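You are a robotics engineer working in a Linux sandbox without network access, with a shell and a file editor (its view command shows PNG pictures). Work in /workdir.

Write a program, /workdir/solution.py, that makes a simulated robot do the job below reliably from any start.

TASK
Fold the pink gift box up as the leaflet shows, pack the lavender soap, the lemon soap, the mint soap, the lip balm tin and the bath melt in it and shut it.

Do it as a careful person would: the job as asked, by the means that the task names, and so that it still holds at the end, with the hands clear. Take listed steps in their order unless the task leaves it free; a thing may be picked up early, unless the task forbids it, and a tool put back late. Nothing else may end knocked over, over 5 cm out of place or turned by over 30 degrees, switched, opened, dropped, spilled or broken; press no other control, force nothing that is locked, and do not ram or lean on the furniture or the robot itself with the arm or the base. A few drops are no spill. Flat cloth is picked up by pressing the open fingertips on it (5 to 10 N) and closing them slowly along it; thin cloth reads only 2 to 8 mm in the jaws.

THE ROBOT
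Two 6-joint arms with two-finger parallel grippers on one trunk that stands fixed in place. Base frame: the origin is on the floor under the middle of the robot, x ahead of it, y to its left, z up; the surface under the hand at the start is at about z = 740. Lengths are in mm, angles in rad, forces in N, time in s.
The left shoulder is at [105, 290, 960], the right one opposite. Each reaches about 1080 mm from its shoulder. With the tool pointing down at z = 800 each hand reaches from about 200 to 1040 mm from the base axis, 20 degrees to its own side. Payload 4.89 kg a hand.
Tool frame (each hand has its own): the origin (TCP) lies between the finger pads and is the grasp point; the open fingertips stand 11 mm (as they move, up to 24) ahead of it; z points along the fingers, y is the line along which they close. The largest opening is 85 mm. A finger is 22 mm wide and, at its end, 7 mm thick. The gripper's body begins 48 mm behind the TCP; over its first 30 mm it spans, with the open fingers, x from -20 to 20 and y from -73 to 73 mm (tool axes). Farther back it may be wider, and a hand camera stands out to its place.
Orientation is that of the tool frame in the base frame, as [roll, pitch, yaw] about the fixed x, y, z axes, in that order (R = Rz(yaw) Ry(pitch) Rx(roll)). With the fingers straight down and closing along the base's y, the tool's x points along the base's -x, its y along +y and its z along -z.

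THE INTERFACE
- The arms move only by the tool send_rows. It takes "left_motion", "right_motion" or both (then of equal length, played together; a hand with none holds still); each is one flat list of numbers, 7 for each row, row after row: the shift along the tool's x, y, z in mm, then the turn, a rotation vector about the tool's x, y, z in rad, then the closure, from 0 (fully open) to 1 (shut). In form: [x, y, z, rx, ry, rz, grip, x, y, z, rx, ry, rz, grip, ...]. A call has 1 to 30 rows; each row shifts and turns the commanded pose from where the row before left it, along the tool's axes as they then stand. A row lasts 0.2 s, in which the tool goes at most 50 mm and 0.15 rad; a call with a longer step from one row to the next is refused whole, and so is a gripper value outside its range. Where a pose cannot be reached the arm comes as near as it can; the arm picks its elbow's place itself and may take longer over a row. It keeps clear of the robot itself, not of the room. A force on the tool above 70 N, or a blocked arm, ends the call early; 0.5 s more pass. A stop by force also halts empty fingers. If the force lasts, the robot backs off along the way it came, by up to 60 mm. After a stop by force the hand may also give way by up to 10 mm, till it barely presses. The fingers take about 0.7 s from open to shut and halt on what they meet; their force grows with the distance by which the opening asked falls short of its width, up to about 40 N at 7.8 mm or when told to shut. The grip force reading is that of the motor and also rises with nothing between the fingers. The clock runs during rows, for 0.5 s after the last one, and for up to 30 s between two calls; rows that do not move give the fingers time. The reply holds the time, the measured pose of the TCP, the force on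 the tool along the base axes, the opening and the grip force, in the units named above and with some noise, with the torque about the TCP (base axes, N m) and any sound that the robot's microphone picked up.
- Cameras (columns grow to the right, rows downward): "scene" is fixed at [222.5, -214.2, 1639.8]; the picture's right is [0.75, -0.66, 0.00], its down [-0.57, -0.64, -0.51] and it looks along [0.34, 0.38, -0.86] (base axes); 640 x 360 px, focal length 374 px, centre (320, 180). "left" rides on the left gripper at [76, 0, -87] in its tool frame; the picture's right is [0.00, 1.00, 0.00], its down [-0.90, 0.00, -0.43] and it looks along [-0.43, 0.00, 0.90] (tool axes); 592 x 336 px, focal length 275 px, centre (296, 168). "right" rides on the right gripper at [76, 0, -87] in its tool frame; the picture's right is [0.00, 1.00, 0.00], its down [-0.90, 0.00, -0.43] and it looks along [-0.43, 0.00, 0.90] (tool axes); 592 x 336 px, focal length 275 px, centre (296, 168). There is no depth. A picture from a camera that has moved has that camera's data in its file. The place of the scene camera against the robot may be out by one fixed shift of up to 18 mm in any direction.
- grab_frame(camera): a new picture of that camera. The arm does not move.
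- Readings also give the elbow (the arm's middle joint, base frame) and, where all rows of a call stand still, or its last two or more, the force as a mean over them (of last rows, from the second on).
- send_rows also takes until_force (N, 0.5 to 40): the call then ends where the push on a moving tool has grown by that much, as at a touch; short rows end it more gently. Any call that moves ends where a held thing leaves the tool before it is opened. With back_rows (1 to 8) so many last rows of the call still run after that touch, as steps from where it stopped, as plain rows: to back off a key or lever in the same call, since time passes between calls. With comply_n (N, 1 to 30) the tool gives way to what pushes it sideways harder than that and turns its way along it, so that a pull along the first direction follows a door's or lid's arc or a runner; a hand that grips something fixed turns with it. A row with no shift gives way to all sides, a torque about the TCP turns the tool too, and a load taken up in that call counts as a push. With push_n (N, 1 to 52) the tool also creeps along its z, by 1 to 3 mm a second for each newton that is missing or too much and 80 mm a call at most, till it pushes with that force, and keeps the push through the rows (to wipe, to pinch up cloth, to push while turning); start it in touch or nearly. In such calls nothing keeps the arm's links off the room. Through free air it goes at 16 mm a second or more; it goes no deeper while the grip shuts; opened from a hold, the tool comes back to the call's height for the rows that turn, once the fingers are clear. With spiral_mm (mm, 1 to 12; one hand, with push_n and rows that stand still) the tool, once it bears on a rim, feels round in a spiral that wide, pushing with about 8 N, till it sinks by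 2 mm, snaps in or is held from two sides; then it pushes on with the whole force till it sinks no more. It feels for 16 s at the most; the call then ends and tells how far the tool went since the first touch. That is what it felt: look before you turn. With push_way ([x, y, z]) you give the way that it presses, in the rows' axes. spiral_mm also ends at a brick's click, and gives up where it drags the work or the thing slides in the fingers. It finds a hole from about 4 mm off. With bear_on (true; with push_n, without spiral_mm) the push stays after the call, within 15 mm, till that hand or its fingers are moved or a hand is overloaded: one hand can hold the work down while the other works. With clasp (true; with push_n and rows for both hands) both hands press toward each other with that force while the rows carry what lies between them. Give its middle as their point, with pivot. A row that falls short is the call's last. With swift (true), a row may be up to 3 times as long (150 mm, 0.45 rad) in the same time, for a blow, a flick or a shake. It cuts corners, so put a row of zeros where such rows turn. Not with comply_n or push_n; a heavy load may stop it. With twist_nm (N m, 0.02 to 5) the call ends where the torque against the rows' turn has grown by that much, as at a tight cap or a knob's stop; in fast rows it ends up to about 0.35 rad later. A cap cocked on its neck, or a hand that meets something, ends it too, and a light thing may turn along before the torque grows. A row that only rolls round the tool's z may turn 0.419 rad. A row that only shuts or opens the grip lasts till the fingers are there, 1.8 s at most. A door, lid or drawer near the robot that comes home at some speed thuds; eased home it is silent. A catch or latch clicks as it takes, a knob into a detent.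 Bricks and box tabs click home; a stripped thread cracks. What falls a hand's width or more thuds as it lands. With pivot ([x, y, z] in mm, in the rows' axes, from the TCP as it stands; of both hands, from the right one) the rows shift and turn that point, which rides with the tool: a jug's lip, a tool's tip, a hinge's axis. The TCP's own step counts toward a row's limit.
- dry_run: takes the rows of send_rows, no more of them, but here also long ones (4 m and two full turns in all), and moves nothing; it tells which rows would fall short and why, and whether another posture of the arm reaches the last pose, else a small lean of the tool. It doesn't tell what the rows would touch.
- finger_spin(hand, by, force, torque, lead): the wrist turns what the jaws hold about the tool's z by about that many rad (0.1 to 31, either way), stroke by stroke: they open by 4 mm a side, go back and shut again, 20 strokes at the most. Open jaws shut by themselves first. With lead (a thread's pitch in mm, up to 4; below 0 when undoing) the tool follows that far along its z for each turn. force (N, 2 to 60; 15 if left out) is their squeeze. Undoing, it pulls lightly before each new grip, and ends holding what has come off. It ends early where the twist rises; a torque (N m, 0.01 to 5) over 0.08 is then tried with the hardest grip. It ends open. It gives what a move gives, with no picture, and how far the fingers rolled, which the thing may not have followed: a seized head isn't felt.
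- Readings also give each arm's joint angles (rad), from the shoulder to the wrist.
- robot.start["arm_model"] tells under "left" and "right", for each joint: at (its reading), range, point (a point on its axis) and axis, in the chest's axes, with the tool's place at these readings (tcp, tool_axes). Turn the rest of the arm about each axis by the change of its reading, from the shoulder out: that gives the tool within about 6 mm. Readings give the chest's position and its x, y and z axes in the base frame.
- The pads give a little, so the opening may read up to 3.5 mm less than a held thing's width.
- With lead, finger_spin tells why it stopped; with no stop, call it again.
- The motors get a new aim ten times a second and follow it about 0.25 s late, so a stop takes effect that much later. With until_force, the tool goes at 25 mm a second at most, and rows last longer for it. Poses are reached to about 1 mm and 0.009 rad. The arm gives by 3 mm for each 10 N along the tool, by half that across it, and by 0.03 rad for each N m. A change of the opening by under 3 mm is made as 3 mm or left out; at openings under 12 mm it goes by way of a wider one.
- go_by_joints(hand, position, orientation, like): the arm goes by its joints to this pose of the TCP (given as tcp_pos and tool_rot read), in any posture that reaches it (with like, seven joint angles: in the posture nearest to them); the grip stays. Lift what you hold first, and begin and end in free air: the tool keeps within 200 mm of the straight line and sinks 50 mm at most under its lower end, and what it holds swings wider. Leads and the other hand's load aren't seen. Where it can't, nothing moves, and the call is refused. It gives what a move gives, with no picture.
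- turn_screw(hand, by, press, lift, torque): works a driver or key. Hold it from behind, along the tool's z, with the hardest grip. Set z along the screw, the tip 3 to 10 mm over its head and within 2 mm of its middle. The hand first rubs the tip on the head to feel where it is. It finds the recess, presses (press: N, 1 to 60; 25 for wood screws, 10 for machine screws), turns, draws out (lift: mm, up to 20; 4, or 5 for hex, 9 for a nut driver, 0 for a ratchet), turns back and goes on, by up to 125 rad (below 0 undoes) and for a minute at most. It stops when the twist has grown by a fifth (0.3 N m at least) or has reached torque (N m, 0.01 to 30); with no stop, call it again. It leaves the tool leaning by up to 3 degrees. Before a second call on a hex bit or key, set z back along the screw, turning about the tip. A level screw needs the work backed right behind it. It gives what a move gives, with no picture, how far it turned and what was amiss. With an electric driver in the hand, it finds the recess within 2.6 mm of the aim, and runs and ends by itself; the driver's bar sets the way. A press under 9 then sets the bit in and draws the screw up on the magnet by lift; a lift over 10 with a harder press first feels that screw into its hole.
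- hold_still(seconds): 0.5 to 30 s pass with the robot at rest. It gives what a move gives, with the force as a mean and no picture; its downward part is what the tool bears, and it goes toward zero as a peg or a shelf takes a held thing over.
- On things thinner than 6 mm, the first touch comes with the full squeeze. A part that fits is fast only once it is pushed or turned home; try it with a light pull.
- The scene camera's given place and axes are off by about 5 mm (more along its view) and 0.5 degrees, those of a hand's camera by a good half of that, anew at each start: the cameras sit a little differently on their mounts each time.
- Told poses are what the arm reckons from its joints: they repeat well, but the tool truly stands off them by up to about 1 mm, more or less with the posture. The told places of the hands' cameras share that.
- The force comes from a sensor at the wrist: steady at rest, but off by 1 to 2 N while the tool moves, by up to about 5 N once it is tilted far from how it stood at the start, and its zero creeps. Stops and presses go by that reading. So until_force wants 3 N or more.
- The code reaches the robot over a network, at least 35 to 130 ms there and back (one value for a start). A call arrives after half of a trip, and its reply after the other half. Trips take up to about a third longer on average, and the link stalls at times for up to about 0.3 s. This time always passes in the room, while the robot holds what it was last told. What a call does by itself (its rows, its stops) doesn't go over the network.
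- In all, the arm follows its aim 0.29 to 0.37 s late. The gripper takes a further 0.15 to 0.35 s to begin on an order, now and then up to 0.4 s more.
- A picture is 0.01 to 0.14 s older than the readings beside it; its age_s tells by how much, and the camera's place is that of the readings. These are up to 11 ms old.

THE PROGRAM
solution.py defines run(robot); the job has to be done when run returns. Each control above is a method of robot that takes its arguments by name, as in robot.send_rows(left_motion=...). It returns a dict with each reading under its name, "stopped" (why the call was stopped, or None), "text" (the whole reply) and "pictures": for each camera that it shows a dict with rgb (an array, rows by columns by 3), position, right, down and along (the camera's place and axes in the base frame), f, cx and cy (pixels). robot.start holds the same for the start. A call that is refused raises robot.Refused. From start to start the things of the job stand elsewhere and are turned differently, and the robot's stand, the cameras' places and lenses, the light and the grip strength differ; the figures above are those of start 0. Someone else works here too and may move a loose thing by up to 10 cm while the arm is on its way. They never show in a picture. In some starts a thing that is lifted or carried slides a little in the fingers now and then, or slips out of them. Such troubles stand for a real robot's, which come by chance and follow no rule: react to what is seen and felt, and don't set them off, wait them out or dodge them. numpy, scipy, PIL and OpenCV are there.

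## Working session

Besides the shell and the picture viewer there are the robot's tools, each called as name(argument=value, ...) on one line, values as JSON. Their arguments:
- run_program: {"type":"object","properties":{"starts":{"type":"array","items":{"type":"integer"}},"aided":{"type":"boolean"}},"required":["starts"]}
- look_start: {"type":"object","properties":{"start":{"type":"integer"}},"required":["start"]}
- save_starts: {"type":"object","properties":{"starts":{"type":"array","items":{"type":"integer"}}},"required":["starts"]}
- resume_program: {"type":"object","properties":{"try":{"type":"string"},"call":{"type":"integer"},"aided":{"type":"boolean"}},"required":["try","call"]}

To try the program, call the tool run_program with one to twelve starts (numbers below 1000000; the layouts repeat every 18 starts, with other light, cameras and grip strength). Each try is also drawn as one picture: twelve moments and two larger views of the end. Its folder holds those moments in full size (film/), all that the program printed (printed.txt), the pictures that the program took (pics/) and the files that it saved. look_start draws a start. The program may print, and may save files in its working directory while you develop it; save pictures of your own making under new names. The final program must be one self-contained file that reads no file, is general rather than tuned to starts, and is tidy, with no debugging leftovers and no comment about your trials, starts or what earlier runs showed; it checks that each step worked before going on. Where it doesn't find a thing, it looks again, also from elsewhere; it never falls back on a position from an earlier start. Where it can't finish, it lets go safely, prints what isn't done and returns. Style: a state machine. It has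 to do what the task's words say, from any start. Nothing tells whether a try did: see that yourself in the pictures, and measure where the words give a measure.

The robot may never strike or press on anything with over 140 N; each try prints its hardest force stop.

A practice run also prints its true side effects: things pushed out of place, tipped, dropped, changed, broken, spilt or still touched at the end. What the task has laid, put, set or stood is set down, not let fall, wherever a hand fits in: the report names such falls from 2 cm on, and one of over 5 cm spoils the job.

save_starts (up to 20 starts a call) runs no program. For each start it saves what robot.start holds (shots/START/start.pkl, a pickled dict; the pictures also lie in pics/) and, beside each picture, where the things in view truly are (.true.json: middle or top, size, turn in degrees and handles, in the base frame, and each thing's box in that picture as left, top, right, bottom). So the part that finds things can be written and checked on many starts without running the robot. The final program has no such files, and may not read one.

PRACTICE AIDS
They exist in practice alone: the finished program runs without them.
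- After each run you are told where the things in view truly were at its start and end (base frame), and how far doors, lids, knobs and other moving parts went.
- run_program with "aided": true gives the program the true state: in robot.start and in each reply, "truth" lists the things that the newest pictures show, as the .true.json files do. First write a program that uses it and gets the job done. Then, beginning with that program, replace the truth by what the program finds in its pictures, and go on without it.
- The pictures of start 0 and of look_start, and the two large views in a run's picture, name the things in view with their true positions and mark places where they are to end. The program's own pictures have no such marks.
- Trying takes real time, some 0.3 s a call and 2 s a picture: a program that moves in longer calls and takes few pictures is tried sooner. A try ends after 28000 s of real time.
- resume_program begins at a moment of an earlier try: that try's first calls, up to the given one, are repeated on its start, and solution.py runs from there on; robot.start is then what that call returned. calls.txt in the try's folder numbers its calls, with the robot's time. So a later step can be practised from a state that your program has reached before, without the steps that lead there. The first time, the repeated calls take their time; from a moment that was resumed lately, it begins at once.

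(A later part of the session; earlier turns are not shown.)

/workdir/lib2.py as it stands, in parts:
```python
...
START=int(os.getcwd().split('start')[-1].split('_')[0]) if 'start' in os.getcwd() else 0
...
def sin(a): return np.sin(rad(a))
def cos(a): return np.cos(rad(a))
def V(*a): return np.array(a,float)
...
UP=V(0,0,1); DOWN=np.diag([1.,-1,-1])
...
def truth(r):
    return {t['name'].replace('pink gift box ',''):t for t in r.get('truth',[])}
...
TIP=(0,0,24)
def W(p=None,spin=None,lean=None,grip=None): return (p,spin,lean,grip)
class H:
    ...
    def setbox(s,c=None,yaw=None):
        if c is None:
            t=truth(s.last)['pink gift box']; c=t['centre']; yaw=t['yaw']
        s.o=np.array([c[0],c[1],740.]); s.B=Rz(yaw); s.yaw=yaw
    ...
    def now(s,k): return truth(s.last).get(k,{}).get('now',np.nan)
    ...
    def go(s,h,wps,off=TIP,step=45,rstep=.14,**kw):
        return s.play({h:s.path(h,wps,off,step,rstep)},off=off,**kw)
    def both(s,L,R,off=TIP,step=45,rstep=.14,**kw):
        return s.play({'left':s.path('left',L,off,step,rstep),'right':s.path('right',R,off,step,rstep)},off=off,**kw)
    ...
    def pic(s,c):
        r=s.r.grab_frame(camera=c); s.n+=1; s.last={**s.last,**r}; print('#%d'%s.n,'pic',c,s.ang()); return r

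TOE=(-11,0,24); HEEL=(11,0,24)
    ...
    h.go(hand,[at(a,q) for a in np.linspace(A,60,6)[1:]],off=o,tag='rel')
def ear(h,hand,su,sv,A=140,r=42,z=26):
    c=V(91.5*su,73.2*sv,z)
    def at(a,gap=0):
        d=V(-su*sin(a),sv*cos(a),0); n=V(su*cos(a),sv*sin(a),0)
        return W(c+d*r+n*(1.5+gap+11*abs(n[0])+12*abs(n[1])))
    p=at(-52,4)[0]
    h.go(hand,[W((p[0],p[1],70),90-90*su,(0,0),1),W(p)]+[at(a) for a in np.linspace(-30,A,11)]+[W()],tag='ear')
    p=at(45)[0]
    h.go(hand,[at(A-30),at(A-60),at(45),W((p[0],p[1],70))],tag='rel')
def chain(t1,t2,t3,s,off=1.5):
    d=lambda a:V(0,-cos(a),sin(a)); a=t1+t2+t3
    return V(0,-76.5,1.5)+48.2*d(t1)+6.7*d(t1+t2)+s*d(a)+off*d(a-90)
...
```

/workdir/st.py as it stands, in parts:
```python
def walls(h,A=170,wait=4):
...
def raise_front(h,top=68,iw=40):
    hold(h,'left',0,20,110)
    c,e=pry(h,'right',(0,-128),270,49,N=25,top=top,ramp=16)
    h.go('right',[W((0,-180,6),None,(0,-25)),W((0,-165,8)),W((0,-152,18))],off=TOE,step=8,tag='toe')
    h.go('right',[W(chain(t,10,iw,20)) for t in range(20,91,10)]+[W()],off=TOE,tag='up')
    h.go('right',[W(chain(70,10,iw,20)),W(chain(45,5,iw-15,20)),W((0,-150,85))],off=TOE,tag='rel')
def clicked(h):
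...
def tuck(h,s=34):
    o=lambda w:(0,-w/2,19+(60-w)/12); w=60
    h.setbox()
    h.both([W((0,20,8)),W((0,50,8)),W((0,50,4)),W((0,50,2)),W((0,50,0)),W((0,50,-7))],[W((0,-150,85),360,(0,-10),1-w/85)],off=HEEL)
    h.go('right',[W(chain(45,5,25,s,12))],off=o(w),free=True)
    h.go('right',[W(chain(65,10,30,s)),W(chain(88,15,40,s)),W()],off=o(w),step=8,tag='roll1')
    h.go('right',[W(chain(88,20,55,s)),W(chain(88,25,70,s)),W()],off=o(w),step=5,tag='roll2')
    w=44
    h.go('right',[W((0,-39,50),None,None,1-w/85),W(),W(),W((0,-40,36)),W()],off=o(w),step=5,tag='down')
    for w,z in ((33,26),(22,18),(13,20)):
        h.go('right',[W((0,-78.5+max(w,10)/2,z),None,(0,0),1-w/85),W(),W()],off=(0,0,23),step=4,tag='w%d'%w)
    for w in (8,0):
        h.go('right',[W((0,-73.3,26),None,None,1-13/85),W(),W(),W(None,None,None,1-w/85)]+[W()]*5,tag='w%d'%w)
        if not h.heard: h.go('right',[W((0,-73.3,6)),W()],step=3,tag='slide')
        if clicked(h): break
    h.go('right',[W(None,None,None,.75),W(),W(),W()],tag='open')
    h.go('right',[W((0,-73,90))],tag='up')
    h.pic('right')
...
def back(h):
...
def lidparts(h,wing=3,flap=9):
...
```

```bash
cd /workdir; for f in runs/020*/log.txt; do echo $f; grep -v -E ' (edge|hold) [lr] ' $f | awk '/ toe /{p=1} p||/Error/'; done
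```

```text
runs/020_start2/log.txt
#42 112s toe r (-0.1 -152.7 17.9) F(0.6 -1.3 0.8) O(-1 4 41) iw=39 wt=3 fw=3
#43 115s up r (-0.4 -61.2 71.9) F(-1.3 -1.3 3.3) O(-0 4 42) iw=54 wt=9 fw=81 lfe=87 rfe=87 ls=76 rs=76
#44 117s rel r (0.3 -149.5 85.0) F(0.2 0.8 0.6) O(-0 4 42) iw=31 wt=1 fw=38 lfe=70 rfe=69
#47 125s roll1 r (0.2 -50.5 77.9) F(0.2 -1.5 1.4) O(-2 -4 29) w60.7/1 iw=38 wt=3 fw=51 rfe=75 lfe=76 ls=75 rs=74  B482,176,741/-69/0
#48 127s roll2 r (-0.0 -42.1 55.1) F(0.2 -1.4 1.3) O(-2 -4 29) w60.7/1 iw=31 wt=1 fw=62 rfe=80 lfe=80
#49 130s down r (-0.2 -40.3 36.0) F(-0.0 -2.2 1.9) O(-1 -3 29) w44.4/2 fw=77 rfe=85 lfe=86
#50 131s w33 r (-0.1 -62.0 27.9) F(1.2 -2.9 5.5) O(-1 -3 29) w34.5/3 wt=-0 iw=24 fw=87 rfe=89 lfe=89
#51 133s w22 r (-0.2 -65.4 28.8) F(4.3 -2.9 23.5) O(-2 -2 28) w23.2/5 wt=-4 iw=18 fw=90
#52 135s w13 r (-0.0 -70.7 29.6) F(4.0 -2.3 21.9) O(-2 -2 28) w14.5/3 iw=13
#53 138s w8 r (-0.5 -73.7 29.6) F(1.8 -2.4 9.1) O(-2 -2 29) w8.7/2 iw=10
#54 140s slide r (-0.7 -70.9 28.5) F(6.1 -7.6 50.3) O(-2 -1 27) w9.9/5 wt=-5 fw=91 lfe=92 rfe=92
#55 143s w0 r (-0.3 -74.5 29.7) F(1.6 -5.8 11.0) O(-2 -2 28) iw=4 lfe=93 rfe=93  B483,176,741/-69/0
#56 146s slide r (-0.6 -73.6 29.6) F(6.5 -14.4 56.4) O(-2 -0 26) fw=92 lfe=97 rfe=97
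#57 149s open r (-0.5 -74.8 29.6) F(0.3 -1.0 0.2) O(-1 -1 29) w21.2/0 wt=-0 iw=15 fw=80 lfe=87 rfe=86
#58 150s up r (-0.0 -72.6 89.6) F(0.1 -0.5 -0.5) O(-2 -1 28) w21.2/0 iw=22 wt=1 fw=76 rfe=85 lfe=85  B483,177,741/-69/0
#59 pic right 
runs/020_start20/log.txt
#44 112s toe r (0.3 -153.4 17.5) F(0.1 -3.1 -0.2) O(-1 1 43) iw=35 wt=4 fw=4
#45 114s up r (0.3 -61.3 72.3) F(-0.3 -2.4 3.9) O(-1 2 43) iw=47 wt=10 fw=83 rfe=88 lfe=88 ls=78
#46 116s rel r (0.3 -150.2 84.8) F(0.1 0.1 0.2) O(-1 2 43) iw=26 wt=1 rs=78 fw=39 lfe=72
#49 124s roll1 r (0.3 -50.5 77.8) F(0.9 -1.0 0.1) O(-1 -5 27) w60.7/1 iw=30 wt=3 fw=54 rfe=78 lfe=78 ls=77  B481,175,741/-69/0
#50 126s roll2 r (-0.1 -41.6 56.2) F(0.2 -0.9 1.5) O(-1 -4 26) w60.7/1 iw=26 wt=2 fw=62 lfe=81 rfe=81
#51 128s down r (0.1 -39.4 36.6) F(-0.1 -2.7 1.6) O(-1 -4 26) w44.4/1 fw=78 lfe=86 rfe=86
#52 130s w33 r (-0.1 -61.8 28.8) F(1.2 -2.2 3.4) O(-1 -4 26) w34.1/2 wt=0 iw=21 fw=87 lfe=89 rfe=89
#53 131s w22 r (-0.2 -65.3 29.6) F(3.1 -2.4 22.9) O(-1 -3 25) w23.5/4 wt=-3 iw=16 fw=89
#54 133s w13 r (-0.3 -70.1 30.2) F(2.7 -2.3 20.7) O(-1 -3 25) w13.6/3 wt=-5 iw=11
#55 136s w8 r (-0.2 -72.6 29.9) F(1.6 -2.5 7.4) O(-1 -4 26) w9.7/2 wt=-3 iw=8  B481,176,741/-69/0
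#56 138s slide r (-0.6 -70.6 29.3) F(5.1 -7.1 51.1) O(-1 -2 24) w10.8/5 wt=-5 fw=90 lfe=90 rfe=90
#57 141s w0 r (0.0 -74.0 29.8) F(-0.1 -5.6 9.4) O(-1 -3 26) iw=2 lfe=94 rfe=94  B482,176,741/-69/0
#58 143s slide r (-0.1 -73.1 29.7) F(9.0 -13.9 54.2) O(-1 -1 24) fw=92 lfe=99 rfe=99
#59 146s open r (-0.3 -74.0 29.8) F(-0.5 -1.0 -1.2) O(-1 -2 26) w21.1/0 wt=-0 iw=12 fw=81 lfe=87 rfe=87
#60 147s up r (0.5 -72.3 90.1) F(-0.4 -0.9 -0.5) O(-2 -2 25) w21.1/0 iw=17 wt=1 fw=78
#61 pic right rfe=86
runs/020_start38/log.txt
#42 110s toe r (0.1 -152.0 18.5) F(-0.3 -0.6 0.0) O(-3 2 42) iw=40 wt=3 fw=4
#43 112s up r (-0.3 -56.9 68.2) F(-1.8 -0.7 3.4) O(-3 1 42) iw=60 wt=9 fw=84 lfe=88 rfe=88 ls=76
#44 114s rel r (-0.1 -149.2 85.0) F(-0.3 0.6 0.3) O(-3 2 41) iw=33 wt=1 rs=76 fw=40 lfe=71
#47 122s roll1 r (0.0 -50.2 77.6) F(-0.8 -0.8 0.0) O(-4 -6 25) w60.3/0 iw=39 wt=3 fw=52 lfe=76 rfe=75 ls=75
#48 124s roll2 r (-0.1 -42.1 57.0) F(0.3 -3.4 4.2) O(-3 -6 25) w60.7/2 iw=34 wt=1 fw=62 lfe=80 rfe=80  B482,177,741/-69/0
#49 126s down r (0.1 -39.4 36.2) F(0.2 -0.9 0.3) O(-3 -5 25) w44.0/1 fw=78 lfe=86 rfe=86
#50 128s w33 r (-0.3 -62.0 26.7) F(-1.0 -2.2 0.0) O(-3 -4 25) w33.3/2 fw=88 lfe=89 rfe=89
#51 129s w22 r (-0.3 -65.3 26.3) F(0.6 -2.1 18.2) O(-3 -4 24) w24.1/7 wt=-2 fw=89 iw=29
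#52 131s w13 r (-0.5 -71.3 28.8) F(2.1 -5.0 20.9) O(-3 -4 24) w15.5/10 wt=-3 iw=20
#53 134s w8 r (-0.5 -72.9 29.5) F(-0.1 -0.4 -0.5) O(-3 -1 2) w7.8/2 wt=0 fw=78 lfe=86 rfe=86  B493,180,742/-69/0 stopped in row 8 (right hand): the held thing left the tool; the commanded pose is now the measured one
#54 136s slide r (-0.5 -71.4 27.1) F(5.8 -11.0 45.8) O(-2 -1 1) w9.2/9 iw=23
#55 139s w0 r (0.1 -70.3 29.3) F(0.5 2.3 6.4) O(-2 -1 2) wt=-3 iw=8 fw=89 lfe=89 rfe=89  B488,178,741/-69/0
#56 142s slide r (-1.0 -70.0 29.1) F(3.4 -8.6 54.7) O(-2 -1 1) wt=-5 fw=90  B487,178,742/-69/0
#57 144s open r (-0.3 -69.0 29.3) F(-0.7 -1.0 -0.3) O(-2 -0 2) w21.1/0 wt=-0 iw=20 fw=78 lfe=86 rfe=86  B490,178,742/-69/0
#58 146s up r (0.3 -72.1 89.5) F(-0.3 -0.2 -0.1) O(-3 -1 2) w20.7/0 iw=26 wt=1 fw=70 lfe=83 rfe=83  B490,178,741/-69/0
#59 pic right 
```

```bash
cd /workdir && python3 - <<'E'
s=open('lib2.py').read()
s=s.replace("def ear(h,hand,su,sv,A=140,r=42,z=26):","EAR=[165]\ndef ear(h,hand,su,sv,r=42,z=9):\n    A=EAR[0]")
s=s.replace("np.linspace(-30,A,11)]+[W()],tag='ear')","np.linspace(-30,A,12)]+[W()]*3,tag='ear')")
s=s.replace("""    p=at(45)[0]
    h.go(hand,[at(A-30),at(A-60),at(45),W((p[0],p[1],70))],tag='rel')""","""    p=at(68)[0]
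    h.go(hand,[at(A-30),at(A-60),at(68),W((p[0],p[1],65))],tag='rel')""")
open('lib2.py','w').write(s)
s=open('st.py').read()
s=s.replace("for t in range(20,91,10)]+[W()],off=TOE,tag='up')","for t in range(20,81,10)]+[W()],off=TOE,tag='up')")
s=s.replace("[W(chain(70,10,iw,20)),W(chain(45,5,iw-15,20)),W((0,-150,85))]","[W(chain(55,10,iw,20)),W((0,-150,60)),W((0,-180,70))]")
s=s.replace("[W((0,-150,85),360,(0,-10),1-w/85)]","[W((0,-200,70),360,(0,-10),1-w/85)]")
s=s.replace("h.go('right',[W(chain(45,5,25,s,12))],off=o(w),free=True)","h.go('right',[W((0,-160,62))],off=o(w),free=True)")
s=s.replace("[W(chain(65,10,30,s)),W(chain(88,15,40,s)),W()]","[W(chain(45,5,30,s-4,8)),W(chain(65,10,35,s-2,8)),W(chain(88,15,40,s,6)),W()]")
s=s.replace("[W(chain(88,20,55,s)),W(chain(88,25,70,s)),W()]","[W(chain(88,20,55,s,3)),W(chain(88,25,70,s)),W()]")
s+='''
def pack(h):
    h.go('right',[W((250,-50,200),300,(0,0),.4)]); h.pic('right'); h.pic('scene')
    box=truth(h.last)['pink gift box']
    for name,w,(u,v) in (('lavender soap',34,(-54,28)),('lemon soap',34,(0,28)),('mint soap',34,(54,28)),('lip balm tin',40,(-40,-32)),('bath melt',44,(40,-32))):
        t=ITEMS[name]; h.setbox(box['centre'],box['yaw'])
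        p=h.B.T@(V(*t['centre'])-h.o); sp=(t['yaw']-h.yaw-180)%180+180
        o=(0,0,21)
        h.go('right',[W((p[0],p[1],80),sp,(0,0),1-(w+11)/85),W((p[0],p[1],35))],off=o,free=True)
        h.go('right',[W((p[0],p[1],9)),W(None,None,None,1-(w-5)/85)],off=o,step=13,tag=name)
        h.go('right',[W((p[0],p[1],80)),W((u,v,80),270),W((u,v,14)),W((u,v,11)),W((u,v,8.5)),W(None,None,None,1-(w+6)/85)],off=o,tag='put')
        h.go('right',[W((u,v,80))],off=o)
def lidpt(b,l,s,off=1.5):
    a=b+l; return V(0,76.5+48*cos(b)+s*cos(a)+off*sin(a),1.5+48*sin(b)+s*sin(a)-off*cos(a))
def shut(h):
    h.setbox(); b=h.now('back wall')
    e=lidpt(b,0,143)
    h.both([W((-20,e[1]+25,230),270,(0,0),1),W((-20,e[1]+20,e[2]-22))],[W((91.5,-80,85),450,(0,-30),1-26/85),W((91.5,-50,28))],off=TIP,free=True)
    h.go('right',[W(None,None,None,1)]+[W()]*4,tag='pinch')
    U=V(-20,0,0)
    h.go('left',[W(lidpt(x,3,143)+U-UP*22) for x in np.linspace(b,88,6)]+[W()],off=HEEL,tag='b88')
    h.go('left',[W(lidpt(89,l,121)+U) for l in range(10,51,8)]+[W()],off=HEEL,tag='l50')
    h.go('right',[W(None,None,None,1-26/85),W(),W(),W((91.5,-90,70)),W((150,-170,70))],tag='leave')
    for L in ((56,62),(66,70),(73,76),(79,82),(86,90),(92,)):
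        h.go('left',[W(lidpt(89,l,121)+U) for l in L]+[W()],off=HEEL,tag='l%d'%L[-1])
    h.go('left',[W()]*10,tag='wait')
    h.go('left',[W((-20,-40,70)),W()],step=4,off=HEEL,tag='lift')
    h.go('left',[W((-20,-40,130)),W((-200,0,200))],off=HEEL,tag='off')
'''
open('st.py','w').write(s)
E
cat > e5.py <<'E'
ITEMS={'lavender soap':dict(centre=[491,-245,753],yaw=95),'lemon soap':dict(centre=[484,-163,753],yaw=95),'mint soap':dict(centre=[427,-251,753],yaw=95),'lip balm tin':dict(centre=[418,-168,753],yaw=95),'bath melt':dict(centre=[360,-217,753],yaw=95)}
def main(h):
    EAR[0]={2:165,20:174,38:165}[START]
    h.both([W((-150,0,120),180,(0,0),1)],[W((50,0,120),0,(30,0),1)],tag='up')
    walls(h,170,3)
    raise_front(h)
    tuck(h,{2:34,20:34,38:39}[START])
    if h.now('front wall')<85 or h.now('inner wall')<70: return
    back(h); lidparts(h); pack(h); shut(h)
E
cat lib2.py st.py e5.py > solution.py
```

```text
(no output)
```

run_program(starts=[2,20,38], aided=true)

```text
start 2: the program ran to its end; ended at 153 s after 59 calls; force stops 0; side effects: gift box is still touched; picture: runs/021_start2/film.png
truly, at the start (base frame, mm): pink gift box middle [477.0, 178.0, 741.0], turned -69.0 degrees; pink gift box inside top [479.0, 178.0, 743.0], turned -69.0 degrees; lemon soap middle [484.0, -163.0, 753.0], turned 95.0 degrees; lip balm tin middle [418.0, -168.0, 753.0], turned 95.0 degrees; pink gift box lid middle [660.0, 249.0, 741.0], turned to 0.0 degrees (shut 90.0, open 0.0); pink gift box back wall middle [571.0, 214.0, 741.0], turned to -0.0 degrees (shut 90.0, open 0.0); pink gift box right lid wing middle [701.0, 152.0, 741.0], turned to 0.0 degrees (shut 90.0, open 0.0); pink gift box left lid wing middle [624.0, 348.0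, 741.0], turned to 0.0 degrees (shut 90.0, open 0.0); pink gift box lid flap middle [745.0, 282.0, 741.0], turned to 0.0 degrees (shut 90.0, open 0.0); pink gift box right back ear middle [613.0, 107.0, 741.0], turned to 0.0 degrees (shut 90.0, open 0.0); pink gift box left back ear middle [528.0, 322.0, 741.0], turned to 0.0 degrees (shut 90.0, open 0.0); yellow towel middle [624.0, -524.0, 765.0], its own corners [[664.0, -465.0, 747.0], [724.0, -597.0, 757.0], [620.0, -567.0, 813.0], [540.0, -465.0, 747.0]], 30% lying open; small towel tub middle [650.0, -525.0, 762.0], turned -90.0 degrees; gift box leaflet middle [914.0, 160.0, 873.0], turned -93.0 degrees; pink gift box right side middle [519.0, 70.0, 741.0], turned to 0.0 degrees (shut 90.0, open 0.0); pink gift box left side middle [435.0, 285.0, 741.0], turned to 0.0 degrees (shut 90.0, open 0.0)
truly, at the end (base frame, mm): pink gift box middle [477.0, 175.0, 741.0], turned -69.0 degrees; lavender soap middle [491.0, -245.0, 753.0], turned 95.0 degrees; pink gift box inside top [479.0, 175.0, 743.0], turned -69.0 degrees; lemon soap middle [484.0, -163.0, 753.0], turned 95.0 degrees; mint soap middle [427.0, -251.0, 753.0], turned 95.0 degrees; lip balm tin middle [418.0, -168.0, 753.0], turned 95.0 degrees; bath melt middle [360.0, -217.0, 753.0], turned 95.0 degrees; pink gift box back wall middle [571.0, 212.0, 742.0], turned to 0.0 degrees (shut 90.0, open 0.0); pink gift box inner wall middle [398.0, 144.0, 796.0], turned to 72.2 degrees (shut 90.0, open 0.0); pink gift box left back ear middle [523.0, 263.0, 766.0], turned to 85.0 degrees (shut 90.0, open 0.0); pink gift box right back ear middle [570.0, 141.0, 766.0], turned to 87.4 degrees (shut 90.0, open 0.0); pink gift box wall top middle [378.0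, 136.0, 783.0], turned to 32.4 degrees (shut 90.0, open 0.0); pink gift box front wall middle [392.0, 141.0, 761.0], turned to 52.2 degrees (shut 90.0, open 0.0); pink gift box left side middle [443.0, 261.0, 766.0], turned to 87.9 degrees (shut 90.0, open 0.0); pink gift box right front ear middle [430.0, 88.0, 767.0], turned to 85.8 degrees (shut 90.0, open 0.0); pink gift box right side middle [511.0, 89.0, 766.0], turned to 87.9 degrees (shut 90.0, open 0.0)
truly, parts that move: pink gift box lid turns from 90 (shut) to 0 (open) degrees: 0 at the start, 0 to 0.1 on the way, -0 at the end; pink gift box back wall turns from 90 (shut) to 0 (open) degrees: -0 at the start, -0 to 2.5 on the way, 0 at the end; pink gift box right lid wing turns from 90 (shut) to 0 (open) degrees: 0 at the start, 0 to 0 on the way, 0 at the end; pink gift box left lid wing turns from 90 (shut) to 0 (open) degrees: 0 at the start, 0 to 0 on the way, 0 at the end; pink gift box lid flap turns from 90 (shut) to 0 (open) degrees: 0 at the start, 0 to 0 on the way, 0 at the end; pink gift box right back ear turns from 90 (shut) to 0 (open) degrees: 0 at the start, -74.8 to 161.1 on the way, 87.4 at the end; pink gift box left back ear turns from 90 (shut) to 0 (open) degrees: 0 at the start, -75 to 162.4 on the way, 85 at the end; pink gift box right side turns from 90 (shut) to 0 (open) degrees: 0 at the start, 0 to 159.8 on the way, 87.9 at the end

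start 20: the program ran to its end; ended at 149 s after 59 calls; force stops 0; side effects: gift box is still touched; picture: runs/021_start20/film.png
truly, at the start (base frame, mm): pink gift box middle [477.0, 178.0, 741.0], turned -69.0 degrees; lavender soap middle [491.0, -245.0, 753.0], turned 95.0 degrees; pink gift box inside top [479.0, 178.0, 743.0], turned -69.0 degrees; lemon soap middle [484.0, -163.0, 753.0], turned 95.0 degrees; mint soap middle [427.0, -251.0, 753.0], turned 95.0 degrees; lip balm tin middle [418.0, -168.0, 753.0], turned 95.0 degrees; bath melt middle [360.0, -217.0, 753.0], turned 95.0 degrees; pink gift box right side middle [519.0, 70.0, 741.0], turned to 0.0 degrees (shut 90.0, open 0.0); pink gift box right back ear middle [613.0, 107.0, 741.0], turned to 0.0 degrees (shut 90.0, open 0.0); pink gift box back wall middle [571.0, 214.0, 741.0], turned to -0.0 degrees (shut 90.0, open 0.0); pink gift box right front ear middle [424.0, 33.0, 741.0], turned to -0.0 degrees (shut 90.0, open 0.0); pink gift box right lid wing middle [701.0, 152.0, 741.0], turned to 0.0 degrees (shut 90.0, open 0.0); pink gift box front wall middle [383.0, 141.0, 741.0], turned to -0.0 degrees (shut 90.0, open 0.0); pink gift box lid middle [660.0, 249.0, 741.0], turned to 0.0 degrees (shut 90.0, open 0.0); pink gift box wall top middle [358.0, 131.0, 741.0], turned to -0.0 degrees (shut 90.0, open 0.0); pink gift box left side middle [435.0, 285.0, 741.0], turned to 0.0 degrees (shut 90.0, open 0.0)
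truly, at the end (base frame, mm): pink gift box middle [481.0, 176.0, 741.0], turned -69.0 degrees; lavender soap middle [491.0, -245.0, 753.0], turned 95.0 degrees; pink gift box inside top [483.0, 177.0, 743.0], turned -69.0 degrees; lemon soap middle [484.0, -163.0, 753.0], turned 95.0 degrees; pink gift box back wall middle [575.0, 213.0, 742.0], turned to 0.2 degrees (shut 90.0, open 0.0); pink gift box inner wall middle [403.0, 146.0, 795.0], turned to 72.4 degrees (shut 90.0, open 0.0); pink gift box left back ear middle [524.0, 263.0, 766.0], turned to 93.4 degrees (shut 90.0, open 0.0); pink gift box right back ear middle [573.0, 142.0, 766.0], turned to 90.5 degrees (shut 90.0, open 0.0); pink gift box wall top middle [382.0, 138.0, 783.0], turned to 32.9 degrees (shut 90.0, open 0.0); pink gift box front wall middle [396.0, 143.0, 761.0], turned to 52.3 degrees (shut 90.0, open 0.0); pink gift box left side middle [448.0, 262.0, 766.0], turned to 87.9 degrees (shut 90.0, open 0.0); pink gift box right front ear middle [436.0, 91.0, 767.0], turned to 88.9 degrees (shut 90.0, open 0.0); pink gift box right side middle [515.0, 90.0, 766.0], turned to 87.9 degrees (shut 90.0, open 0.0); pink gift box lid middle [664.0, 247.0, 742.0], turned to -0.3 degrees (shut 90.0, open 0.0); pink gift box left lid wing middle [629.0, 347.0, 742.0], turned to 0.0 degrees (shut 90.0, open 0.0); pink gift box right lid wing middle [705.0, 150.0, 742.0], turned to 0.0 degrees (shut 90.0, open 0.0)
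truly, parts that move: pink gift box right side turns from 90 (shut) to 0 (open) degrees: 0 at the start, 0 to 159.9 on the way, 87.9 at the end; pink gift box right back ear turns from 90 (shut) to 0 (open) degrees: 0 at the start, -75 to 171.6 on the way, 90.5 at the end; pink gift box back wall turns from 90 (shut) to 0 (open) degrees: -0 at the start, -0 to 0.3 on the way, 0.2 at the end; pink gift box right front ear turns from 90 (shut) to 0 (open) degrees: -0 at the start, -75.1 to 171.8 on the way, 88.9 at the end; pink gift box right lid wing turns from 90 (shut) to 0 (open) degrees: 0 at the start, 0 to 0 on the way, 0 at the end; pink gift box front wall turns from 90 (shut) to 0 (open) degrees: -0 at the start, -0 to 90.6 on the way, 52.3 at the end; pink gift box lid turns from 90 (shut) to 0 (open) degrees: 0 at the start, -0.3 to 0 on the way, -0.3 at the end; pink gift box wall top turns from 90 (shut) to 0 (open) degrees: -0 at the start, -0 to 60.1 on the way, 32.9 at the end

start 38: the program ran to its end; ended at 151 s after 59 calls; force stops 0; side effects: gift box is still touched; picture: runs/021_start38/film.png
truly, at the start (base frame, mm): pink gift box middle [477.0, 178.0, 741.0], turned -69.0 degrees; lavender soap middle [491.0, -245.0, 753.0], turned 95.0 degrees; pink gift box inside top [479.0, 179.0, 743.0], turned -69.0 degrees; lemon soap middle [484.0, -163.0, 753.0], turned 95.0 degrees; mint soap middle [427.0, -251.0, 753.0], turned 95.0 degrees; lip balm tin middle [418.0, -168.0, 753.0], turned 95.0 degrees; bath melt middle [360.0, -216.0, 753.0], turned 95.0 degrees; yellow towel middle [624.0, -524.0, 765.0], its own corners [[664.0, -464.0, 747.0], [724.0, -597.0, 757.0], [621.0, -566.0, 813.0], [540.0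, -464.0, 747.0]], 30% lying open; small towel tub middle [650.0, -525.0, 762.0], turned -90.0 degrees; pink gift box right back ear middle [613.0, 107.0, 741.0], turned to 0.0 degrees (shut 90.0, open 0.0); pink gift box back wall middle [571.0, 215.0, 741.0], turned to -0.0 degrees (shut 90.0, open 0.0); pink gift box right side middle [519.0, 70.0, 741.0], turned to 0.0 degrees (shut 90.0, open 0.0); pink gift box right lid wing middle [701.0, 153.0, 741.0], turned to 0.0 degrees (shut 90.0, open 0.0); pink gift box lid middle [660.0, 249.0, 741.0], turned to 0.0 degrees (shut 90.0, open 0.0); pink gift box right front ear middle [424.0, 33.0, 741.0], turned to -0.0 degrees (shut 90.0, open 0.0); white treat tray middle [424.0, -211.0, 747.0], turned 95.0 degrees
truly, at the end (base frame, mm): pink gift box middle [481.0, 177.0, 741.0], turned -69.0 degrees; lavender soap middle [491.0, -245.0, 753.0], turned 95.0 degrees; pink gift box inside top [483.0, 177.0, 743.0], turned -69.0 degrees; lemon soap middle [484.0, -163.0, 753.0], turned 95.0 degrees; pink gift box back wall middle [575.0, 213.0, 742.0], turned to 0.0 degrees (shut 90.0, open 0.0); pink gift box inner wall middle [402.0, 146.0, 796.0], turned to 71.9 degrees (shut 90.0, open 0.0); pink gift box left back ear middle [527.0, 265.0, 766.0], turned to 87.7 degrees (shut 90.0, open 0.0); pink gift box right back ear middle [576.0, 143.0, 766.0], turned to 84.6 degrees (shut 90.0, open 0.0); pink gift box wall top middle [382.0, 138.0, 783.0], turned to 32.2 degrees (shut 90.0, open 0.0); pink gift box front wall middle [396.0, 144.0, 761.0], turned to 52.3 degrees (shut 90.0, open 0.0); pink gift box left side middle [448.0, 263.0, 766.0], turned to 87.9 degrees (shut 90.0, open 0.0); pink gift box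 left front ear middle [388.0, 208.0, 767.0], turned to 85.8 degrees (shut 90.0, open 0.0); pink gift box right front ear middle [434.0, 91.0, 767.0], turned to 85.8 degrees (shut 90.0, open 0.0); pink gift box right side middle [515.0, 91.0, 766.0], turned to 87.9 degrees (shut 90.0, open 0.0); pink gift box lid middle [664.0, 248.0, 742.0], turned to -0.0 degrees (shut 90.0, open 0.0); pink gift box left lid wing middle [629.0, 347.0, 742.0], turned to 0.0 degrees (shut 90.0, open 0.0)
truly, parts that move: pink gift box right back ear turns from 90 (shut) to 0 (open) degrees: 0 at the start, -74.8 to 161.6 on the way, 84.6 at the end; pink gift box back wall turns from 90 (shut) to 0 (open) degrees: -0 at the start, -0 to -0 on the way, 0 at the end; pink gift box right side turns from 90 (shut) to 0 (open) degrees: 0 at the start, 0 to 159.8 on the way, 87.9 at the end; pink gift box right lid wing turns from 90 (shut) to 0 (open) degrees: 0 at the start, 0 to 0 on the way, 0 at the end; pink gift box lid turns from 90 (shut) to 0 (open) degrees: 0 at the start, 0 to 0 on the way, -0 at the end; pink gift box right front ear turns from 90 (shut) to 0 (open) degrees: -0 at the start, -74.8 to 162.9 on the way, 85.8 at the end; pink gift box left side turns from 90 (shut) to 0 (open) degrees: 0 at the start, 0 to 160.2 on the way, 87.9 at the end; pink gift box left back ear turns from 90 (shut) to 0 (open) degrees: 0 at the start, -76 to 162 on the way, 87.7 at the end
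```

```bash
cd /workdir; for f in runs/021*/log.txt; do echo $f; grep -v -E ' (edge|hold) [lr] ' $f | awk '/ ear l /{p=1} p||/Error/'; done
```

```text
runs/021_start2/log.txt
#30 81s ear l (-66.5 36.3 9.3) F(1.0 0.1 0.2) O(0 -4 40) lbe=162 ls=85
#31 83s rel l (-59.6 104.5 65.5) F(0.0 0.6 -0.4) O(1 -4 39) lbe=85
#32 88s ear l (-66.1 -37.3 9.3) F(0.4 -0.4 0.6) O(0 -4 40) lfe=162 ls=86
#33 90s rel l (-59.5 -105.1 64.5) F(-0.2 0.5 -0.2) O(1 -4 39) lfe=85
#40 109s pry r (0.0 -144.0 37.6) F(-0.3 -4.5 2.6) O(-2 4 40) iw=56 wt=13 fw=1  B481,177,741/-69/0
#41 111s rel r (0.1 -185.0 5.2) F(0.3 0.7 0.7) O(-2 3 40) iw=26 wt=1
#42 113s toe r (-0.3 -152.1 17.8) F(0.1 -1.0 0.3) O(-1 3 40) iw=35 wt=4 fw=5
#43 116s up r (-0.5 -73.0 73.8) F(-1.0 -1.5 3.9) O(-1 4 40) iw=45 wt=9 fw=74 lfe=88 rfe=87
#44 117s rel r (0.5 -179.7 69.5) F(0.2 1.1 0.5) O(-2 4 40) iw=26 wt=1 lfe=85 rfe=85 fw=35
#47 126s roll1 r (-0.9 -53.0 81.5) F(0.3 -1.8 1.1) O(-2 -5 30) w60.7/0 iw=38 wt=7 fw=90 lfe=90 rfe=90 rs=85  B482,177,741/-69/0
#48 129s roll2 r (-1.1 -40.6 57.9) F(0.9 -0.7 4.7) O(-2 -4 30) w61.2/1 wt=14 iw=73
#49 131s down r (-0.5 -38.3 37.1) F(0.0 0.6 3.5) O(-2 -4 30) w44.4/1 wt=11 iw=108
#50 133s w33 r (-0.8 -60.9 26.9) F(-0.4 1.9 3.3) O(-1 -4 30) w32.4/3 iw=125
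#51 135s w22 r (-0.9 -65.7 21.3) F(1.7 0.7 9.0) O(-1 -4 30) w23.2/4 wt=28 rs=86
#52 137s w13 r (-0.7 -69.2 20.6) F(0.0 5.9 1.9) O(-2 -5 30) w15.6/14 wt=42 ls=87
#53 139s w8 r (-0.4 -71.6 24.6) F(0.1 1.8 0.7) O(-1 -1 4) w11.5/14 wt=50 iw=123 rs=87 stopped in row 4 (right hand): the held thing left the tool; the commanded pose is now the measured one
#54 143s slide r (-0.3 -72.9 9.4) F(0.5 -0.2 10.0) O(-0 -0 3) w9.2/18 iw=120 wt=60
#55 146s w0 r (0.9 -73.4 23.4) F(0.1 2.4 -0.5) O(0 -1 7) wt=58 iw=122 bw=2 ls=88  B480,176,745/-68/3
#56 148s slide r (0.3 -73.6 16.1) F(4.3 -6.6 25.5) O(1 1 3) wt=60 iw=120 bw=0  B481,176,741/-69/0
#57 151s open r (0.2 -72.9 16.2) F(0.3 2.0 2.2) O(0 0 4) w21.2/1 iw=116 wt=52 fw=90
#58 152s up r (0.3 -73.5 89.3) F(-0.1 0.7 0.2) O(-1 1 6) w21.2/0 iw=72 wt=32 fw=52 lfe=86 rfe=86  B477,175,741/-69/0
#59 pic right 
runs/021_start20/log.txt
#30 78s ear l (-73.0 32.3 9.1) F(0.9 0.1 0.3) O(1 -6 41) lbe=172 ls=86
#31 80s rel l (-58.6 105.5 64.8) F(0.1 0.3 0.4) O(1 -6 41) lbe=94
#32 85s ear l (-73.0 -32.1 9.0) F(1.2 -0.2 0.4) O(2 -6 42) lfe=172 ls=85
#33 87s rel l (-58.5 -104.6 64.6) F(0.3 0.3 0.1) O(3 -5 41) lfe=91
#40 106s pry r (0.1 -144.8 37.4) F(-1.0 -4.1 1.2) O(-1 3 40) iw=57 wt=13  B480,176,741/-69/0
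#41 108s rel r (-0.2 -185.1 5.5) F(0.6 0.6 -0.3) O(-1 2 41) iw=26 wt=1
#42 110s toe r (0.8 -152.5 18.0) F(-0.6 -1.6 -0.5) O(-1 2 41) iw=35 wt=5 fw=5
#43 112s up r (-0.1 -73.7 74.0) F(-1.4 -2.2 3.1) O(-1 3 40) iw=44 wt=9 fw=75
#44 114s rel r (0.2 -180.6 69.7) F(-0.4 0.0 0.0) O(-1 2 40) iw=26 wt=1
#47 122s roll1 r (-0.8 -52.6 80.8) F(-0.8 -2.3 0.7) O(-2 -6 30) w60.5/0 iw=39 wt=7 fw=90  B481,176,741/-69/0
#48 125s roll2 r (-0.9 -40.9 57.3) F(1.1 -0.8 4.5) O(-2 -5 30) w61.2/1 wt=14 iw=74
#49 127s down r (-0.3 -38.1 37.6) F(-0.1 -0.1 3.8) O(-2 -5 30) w45.1/1 wt=11 iw=111
#50 129s w33 r (-0.4 -60.6 27.2) F(-1.5 2.6 2.8) O(-2 -5 30) w33.7/2 iw=123 lfe=90
#51 131s w22 r (-0.3 -64.9 21.1) F(0.5 2.2 7.0) O(-1 -5 30) w23.5/7 iw=126 wt=27 ls=86
#52 133s w13 r (-0.4 -69.2 20.0) F(-0.6 6.6 -0.4) O(-1 -5 31) w15.2/8 wt=44 iw=123
#53 137s w8 r (-0.1 -71.5 24.6) F(-0.6 5.5 -0.3) O(-2 -6 31) w10.8/8 wt=54 iw=122 ls=88
#54 139s slide r (-1.3 -71.8 9.7) F(-0.6 -1.7 9.1) O(-1 -5 30) w9.7/6 iw=121 wt=58
#55 142s w0 r (-0.4 -71.9 24.5) F(-1.4 3.7 -0.9) O(-2 -4 30) 
#56 144s slide r (-0.8 -71.8 20.5) F(5.0 -7.6 35.3) O(-2 -2 29) wt=60 iw=119
#57 147s open r (-1.0 -71.5 21.1) F(0.7 2.4 2.0) O(-2 -4 30) w21.6/1 wt=52 iw=114 fw=89
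#58 148s up r (-0.3 -73.0 89.1) F(0.0 -0.8 -0.9) O(-2 -4 30) w21.1/0 iw=72 wt=33 fw=52 rfe=89
#59 pic right 
runs/021_start38/log.txt
#30 81s ear l (-66.2 37.1 9.3) F(1.2 -0.4 0.5) O(-1 -6 39) lbe=162 ls=86
#31 83s rel l (-58.8 105.3 65.2) F(0.2 -0.5 -0.3) O(-0 -6 39) lbe=88
#32 88s ear l (-65.5 -36.6 8.9) F(0.4 0.0 0.3) O(-1 -3 39) lfe=161  B478,178,741/-68/0
#33 90s rel l (-58.6 -104.2 64.7) F(0.2 -0.7 -0.3) O(0 -3 38) lfe=84
#40 109s pry r (0.2 -144.6 42.6) F(1.2 -9.2 14.7) O(-2 3 41) iw=66 wt=5  B481,177,741/-69/0
#41 111s rel r (0.4 -184.6 5.4) F(0.1 0.1 0.5) O(-2 2 41) iw=30 wt=0
#42 114s toe r (0.2 -151.7 17.8) F(-0.5 -0.4 0.1) O(-2 2 41) iw=39 wt=4 fw=4
#43 116s up r (0.8 -72.7 73.0) F(1.4 -0.9 3.5) O(-2 2 41) iw=51 wt=8 fw=74 rfe=87 lfe=87
#44 117s rel r (0.0 -180.0 69.3) F(-0.2 0.8 0.2) O(-2 2 41) iw=31 wt=1 lfe=84 rfe=86
#47 126s roll1 r (0.4 -49.4 84.3) F(0.3 -0.7 0.6) O(-3 -5 25) w59.9/0 iw=44 wt=6 fw=90 lfe=90 rfe=90
#48 128s roll2 r (0.2 -36.9 56.5) F(-1.0 0.5 3.5) O(-3 -5 25) w60.3/2 wt=12 iw=78 fw=90 lfe=91
#49 131s down r (0.5 -39.8 37.2) F(-0.1 0.5 3.8) O(-3 -5 25) w44.4/1 wt=11 iw=109
#50 132s w33 r (0.9 -62.3 26.7) F(0.4 1.2 3.6) O(-2 -5 25) w33.7/1 iw=125 lfe=90
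#51 135s w22 r (0.6 -66.3 20.7) F(0.6 2.8 7.5) O(-3 -5 24) w21.8/3 wt=30 ls=87
#52 136s w13 r (0.4 -70.1 19.2) F(0.1 9.0 0.5) O(-3 -6 25) w15.2/10 wt=44
#53 139s w8 r (0.9 -72.9 24.6) F(0.7 6.6 0.1) O(-3 -5 25) w10.4/12 wt=54 iw=122 ls=88
#54 141s slide r (-0.1 -73.1 16.9) F(2.5 -4.3 27.3) O(-3 -4 24) w9.2/24 wt=60 iw=120
#55 145s w0 r (1.1 -73.1 24.4) F(-0.6 7.4 0.1) O(-3 -5 25) wt=57 iw=122
#56 147s slide r (1.1 -73.0 24.2) F(6.3 -7.7 42.7) O(-3 -4 23) wt=59 iw=120
#57 150s open r (1.1 -72.9 24.6) F(-0.0 2.5 2.1) O(-3 -5 25) w21.1/1 wt=51 iw=113 fw=89
#58 151s up r (0.8 -73.7 89.3) F(-0.2 0.4 -0.4) O(-3 -5 24) w20.7/0 iw=72 wt=32 fw=52 lfe=86 rfe=86
#59 pic right 
```

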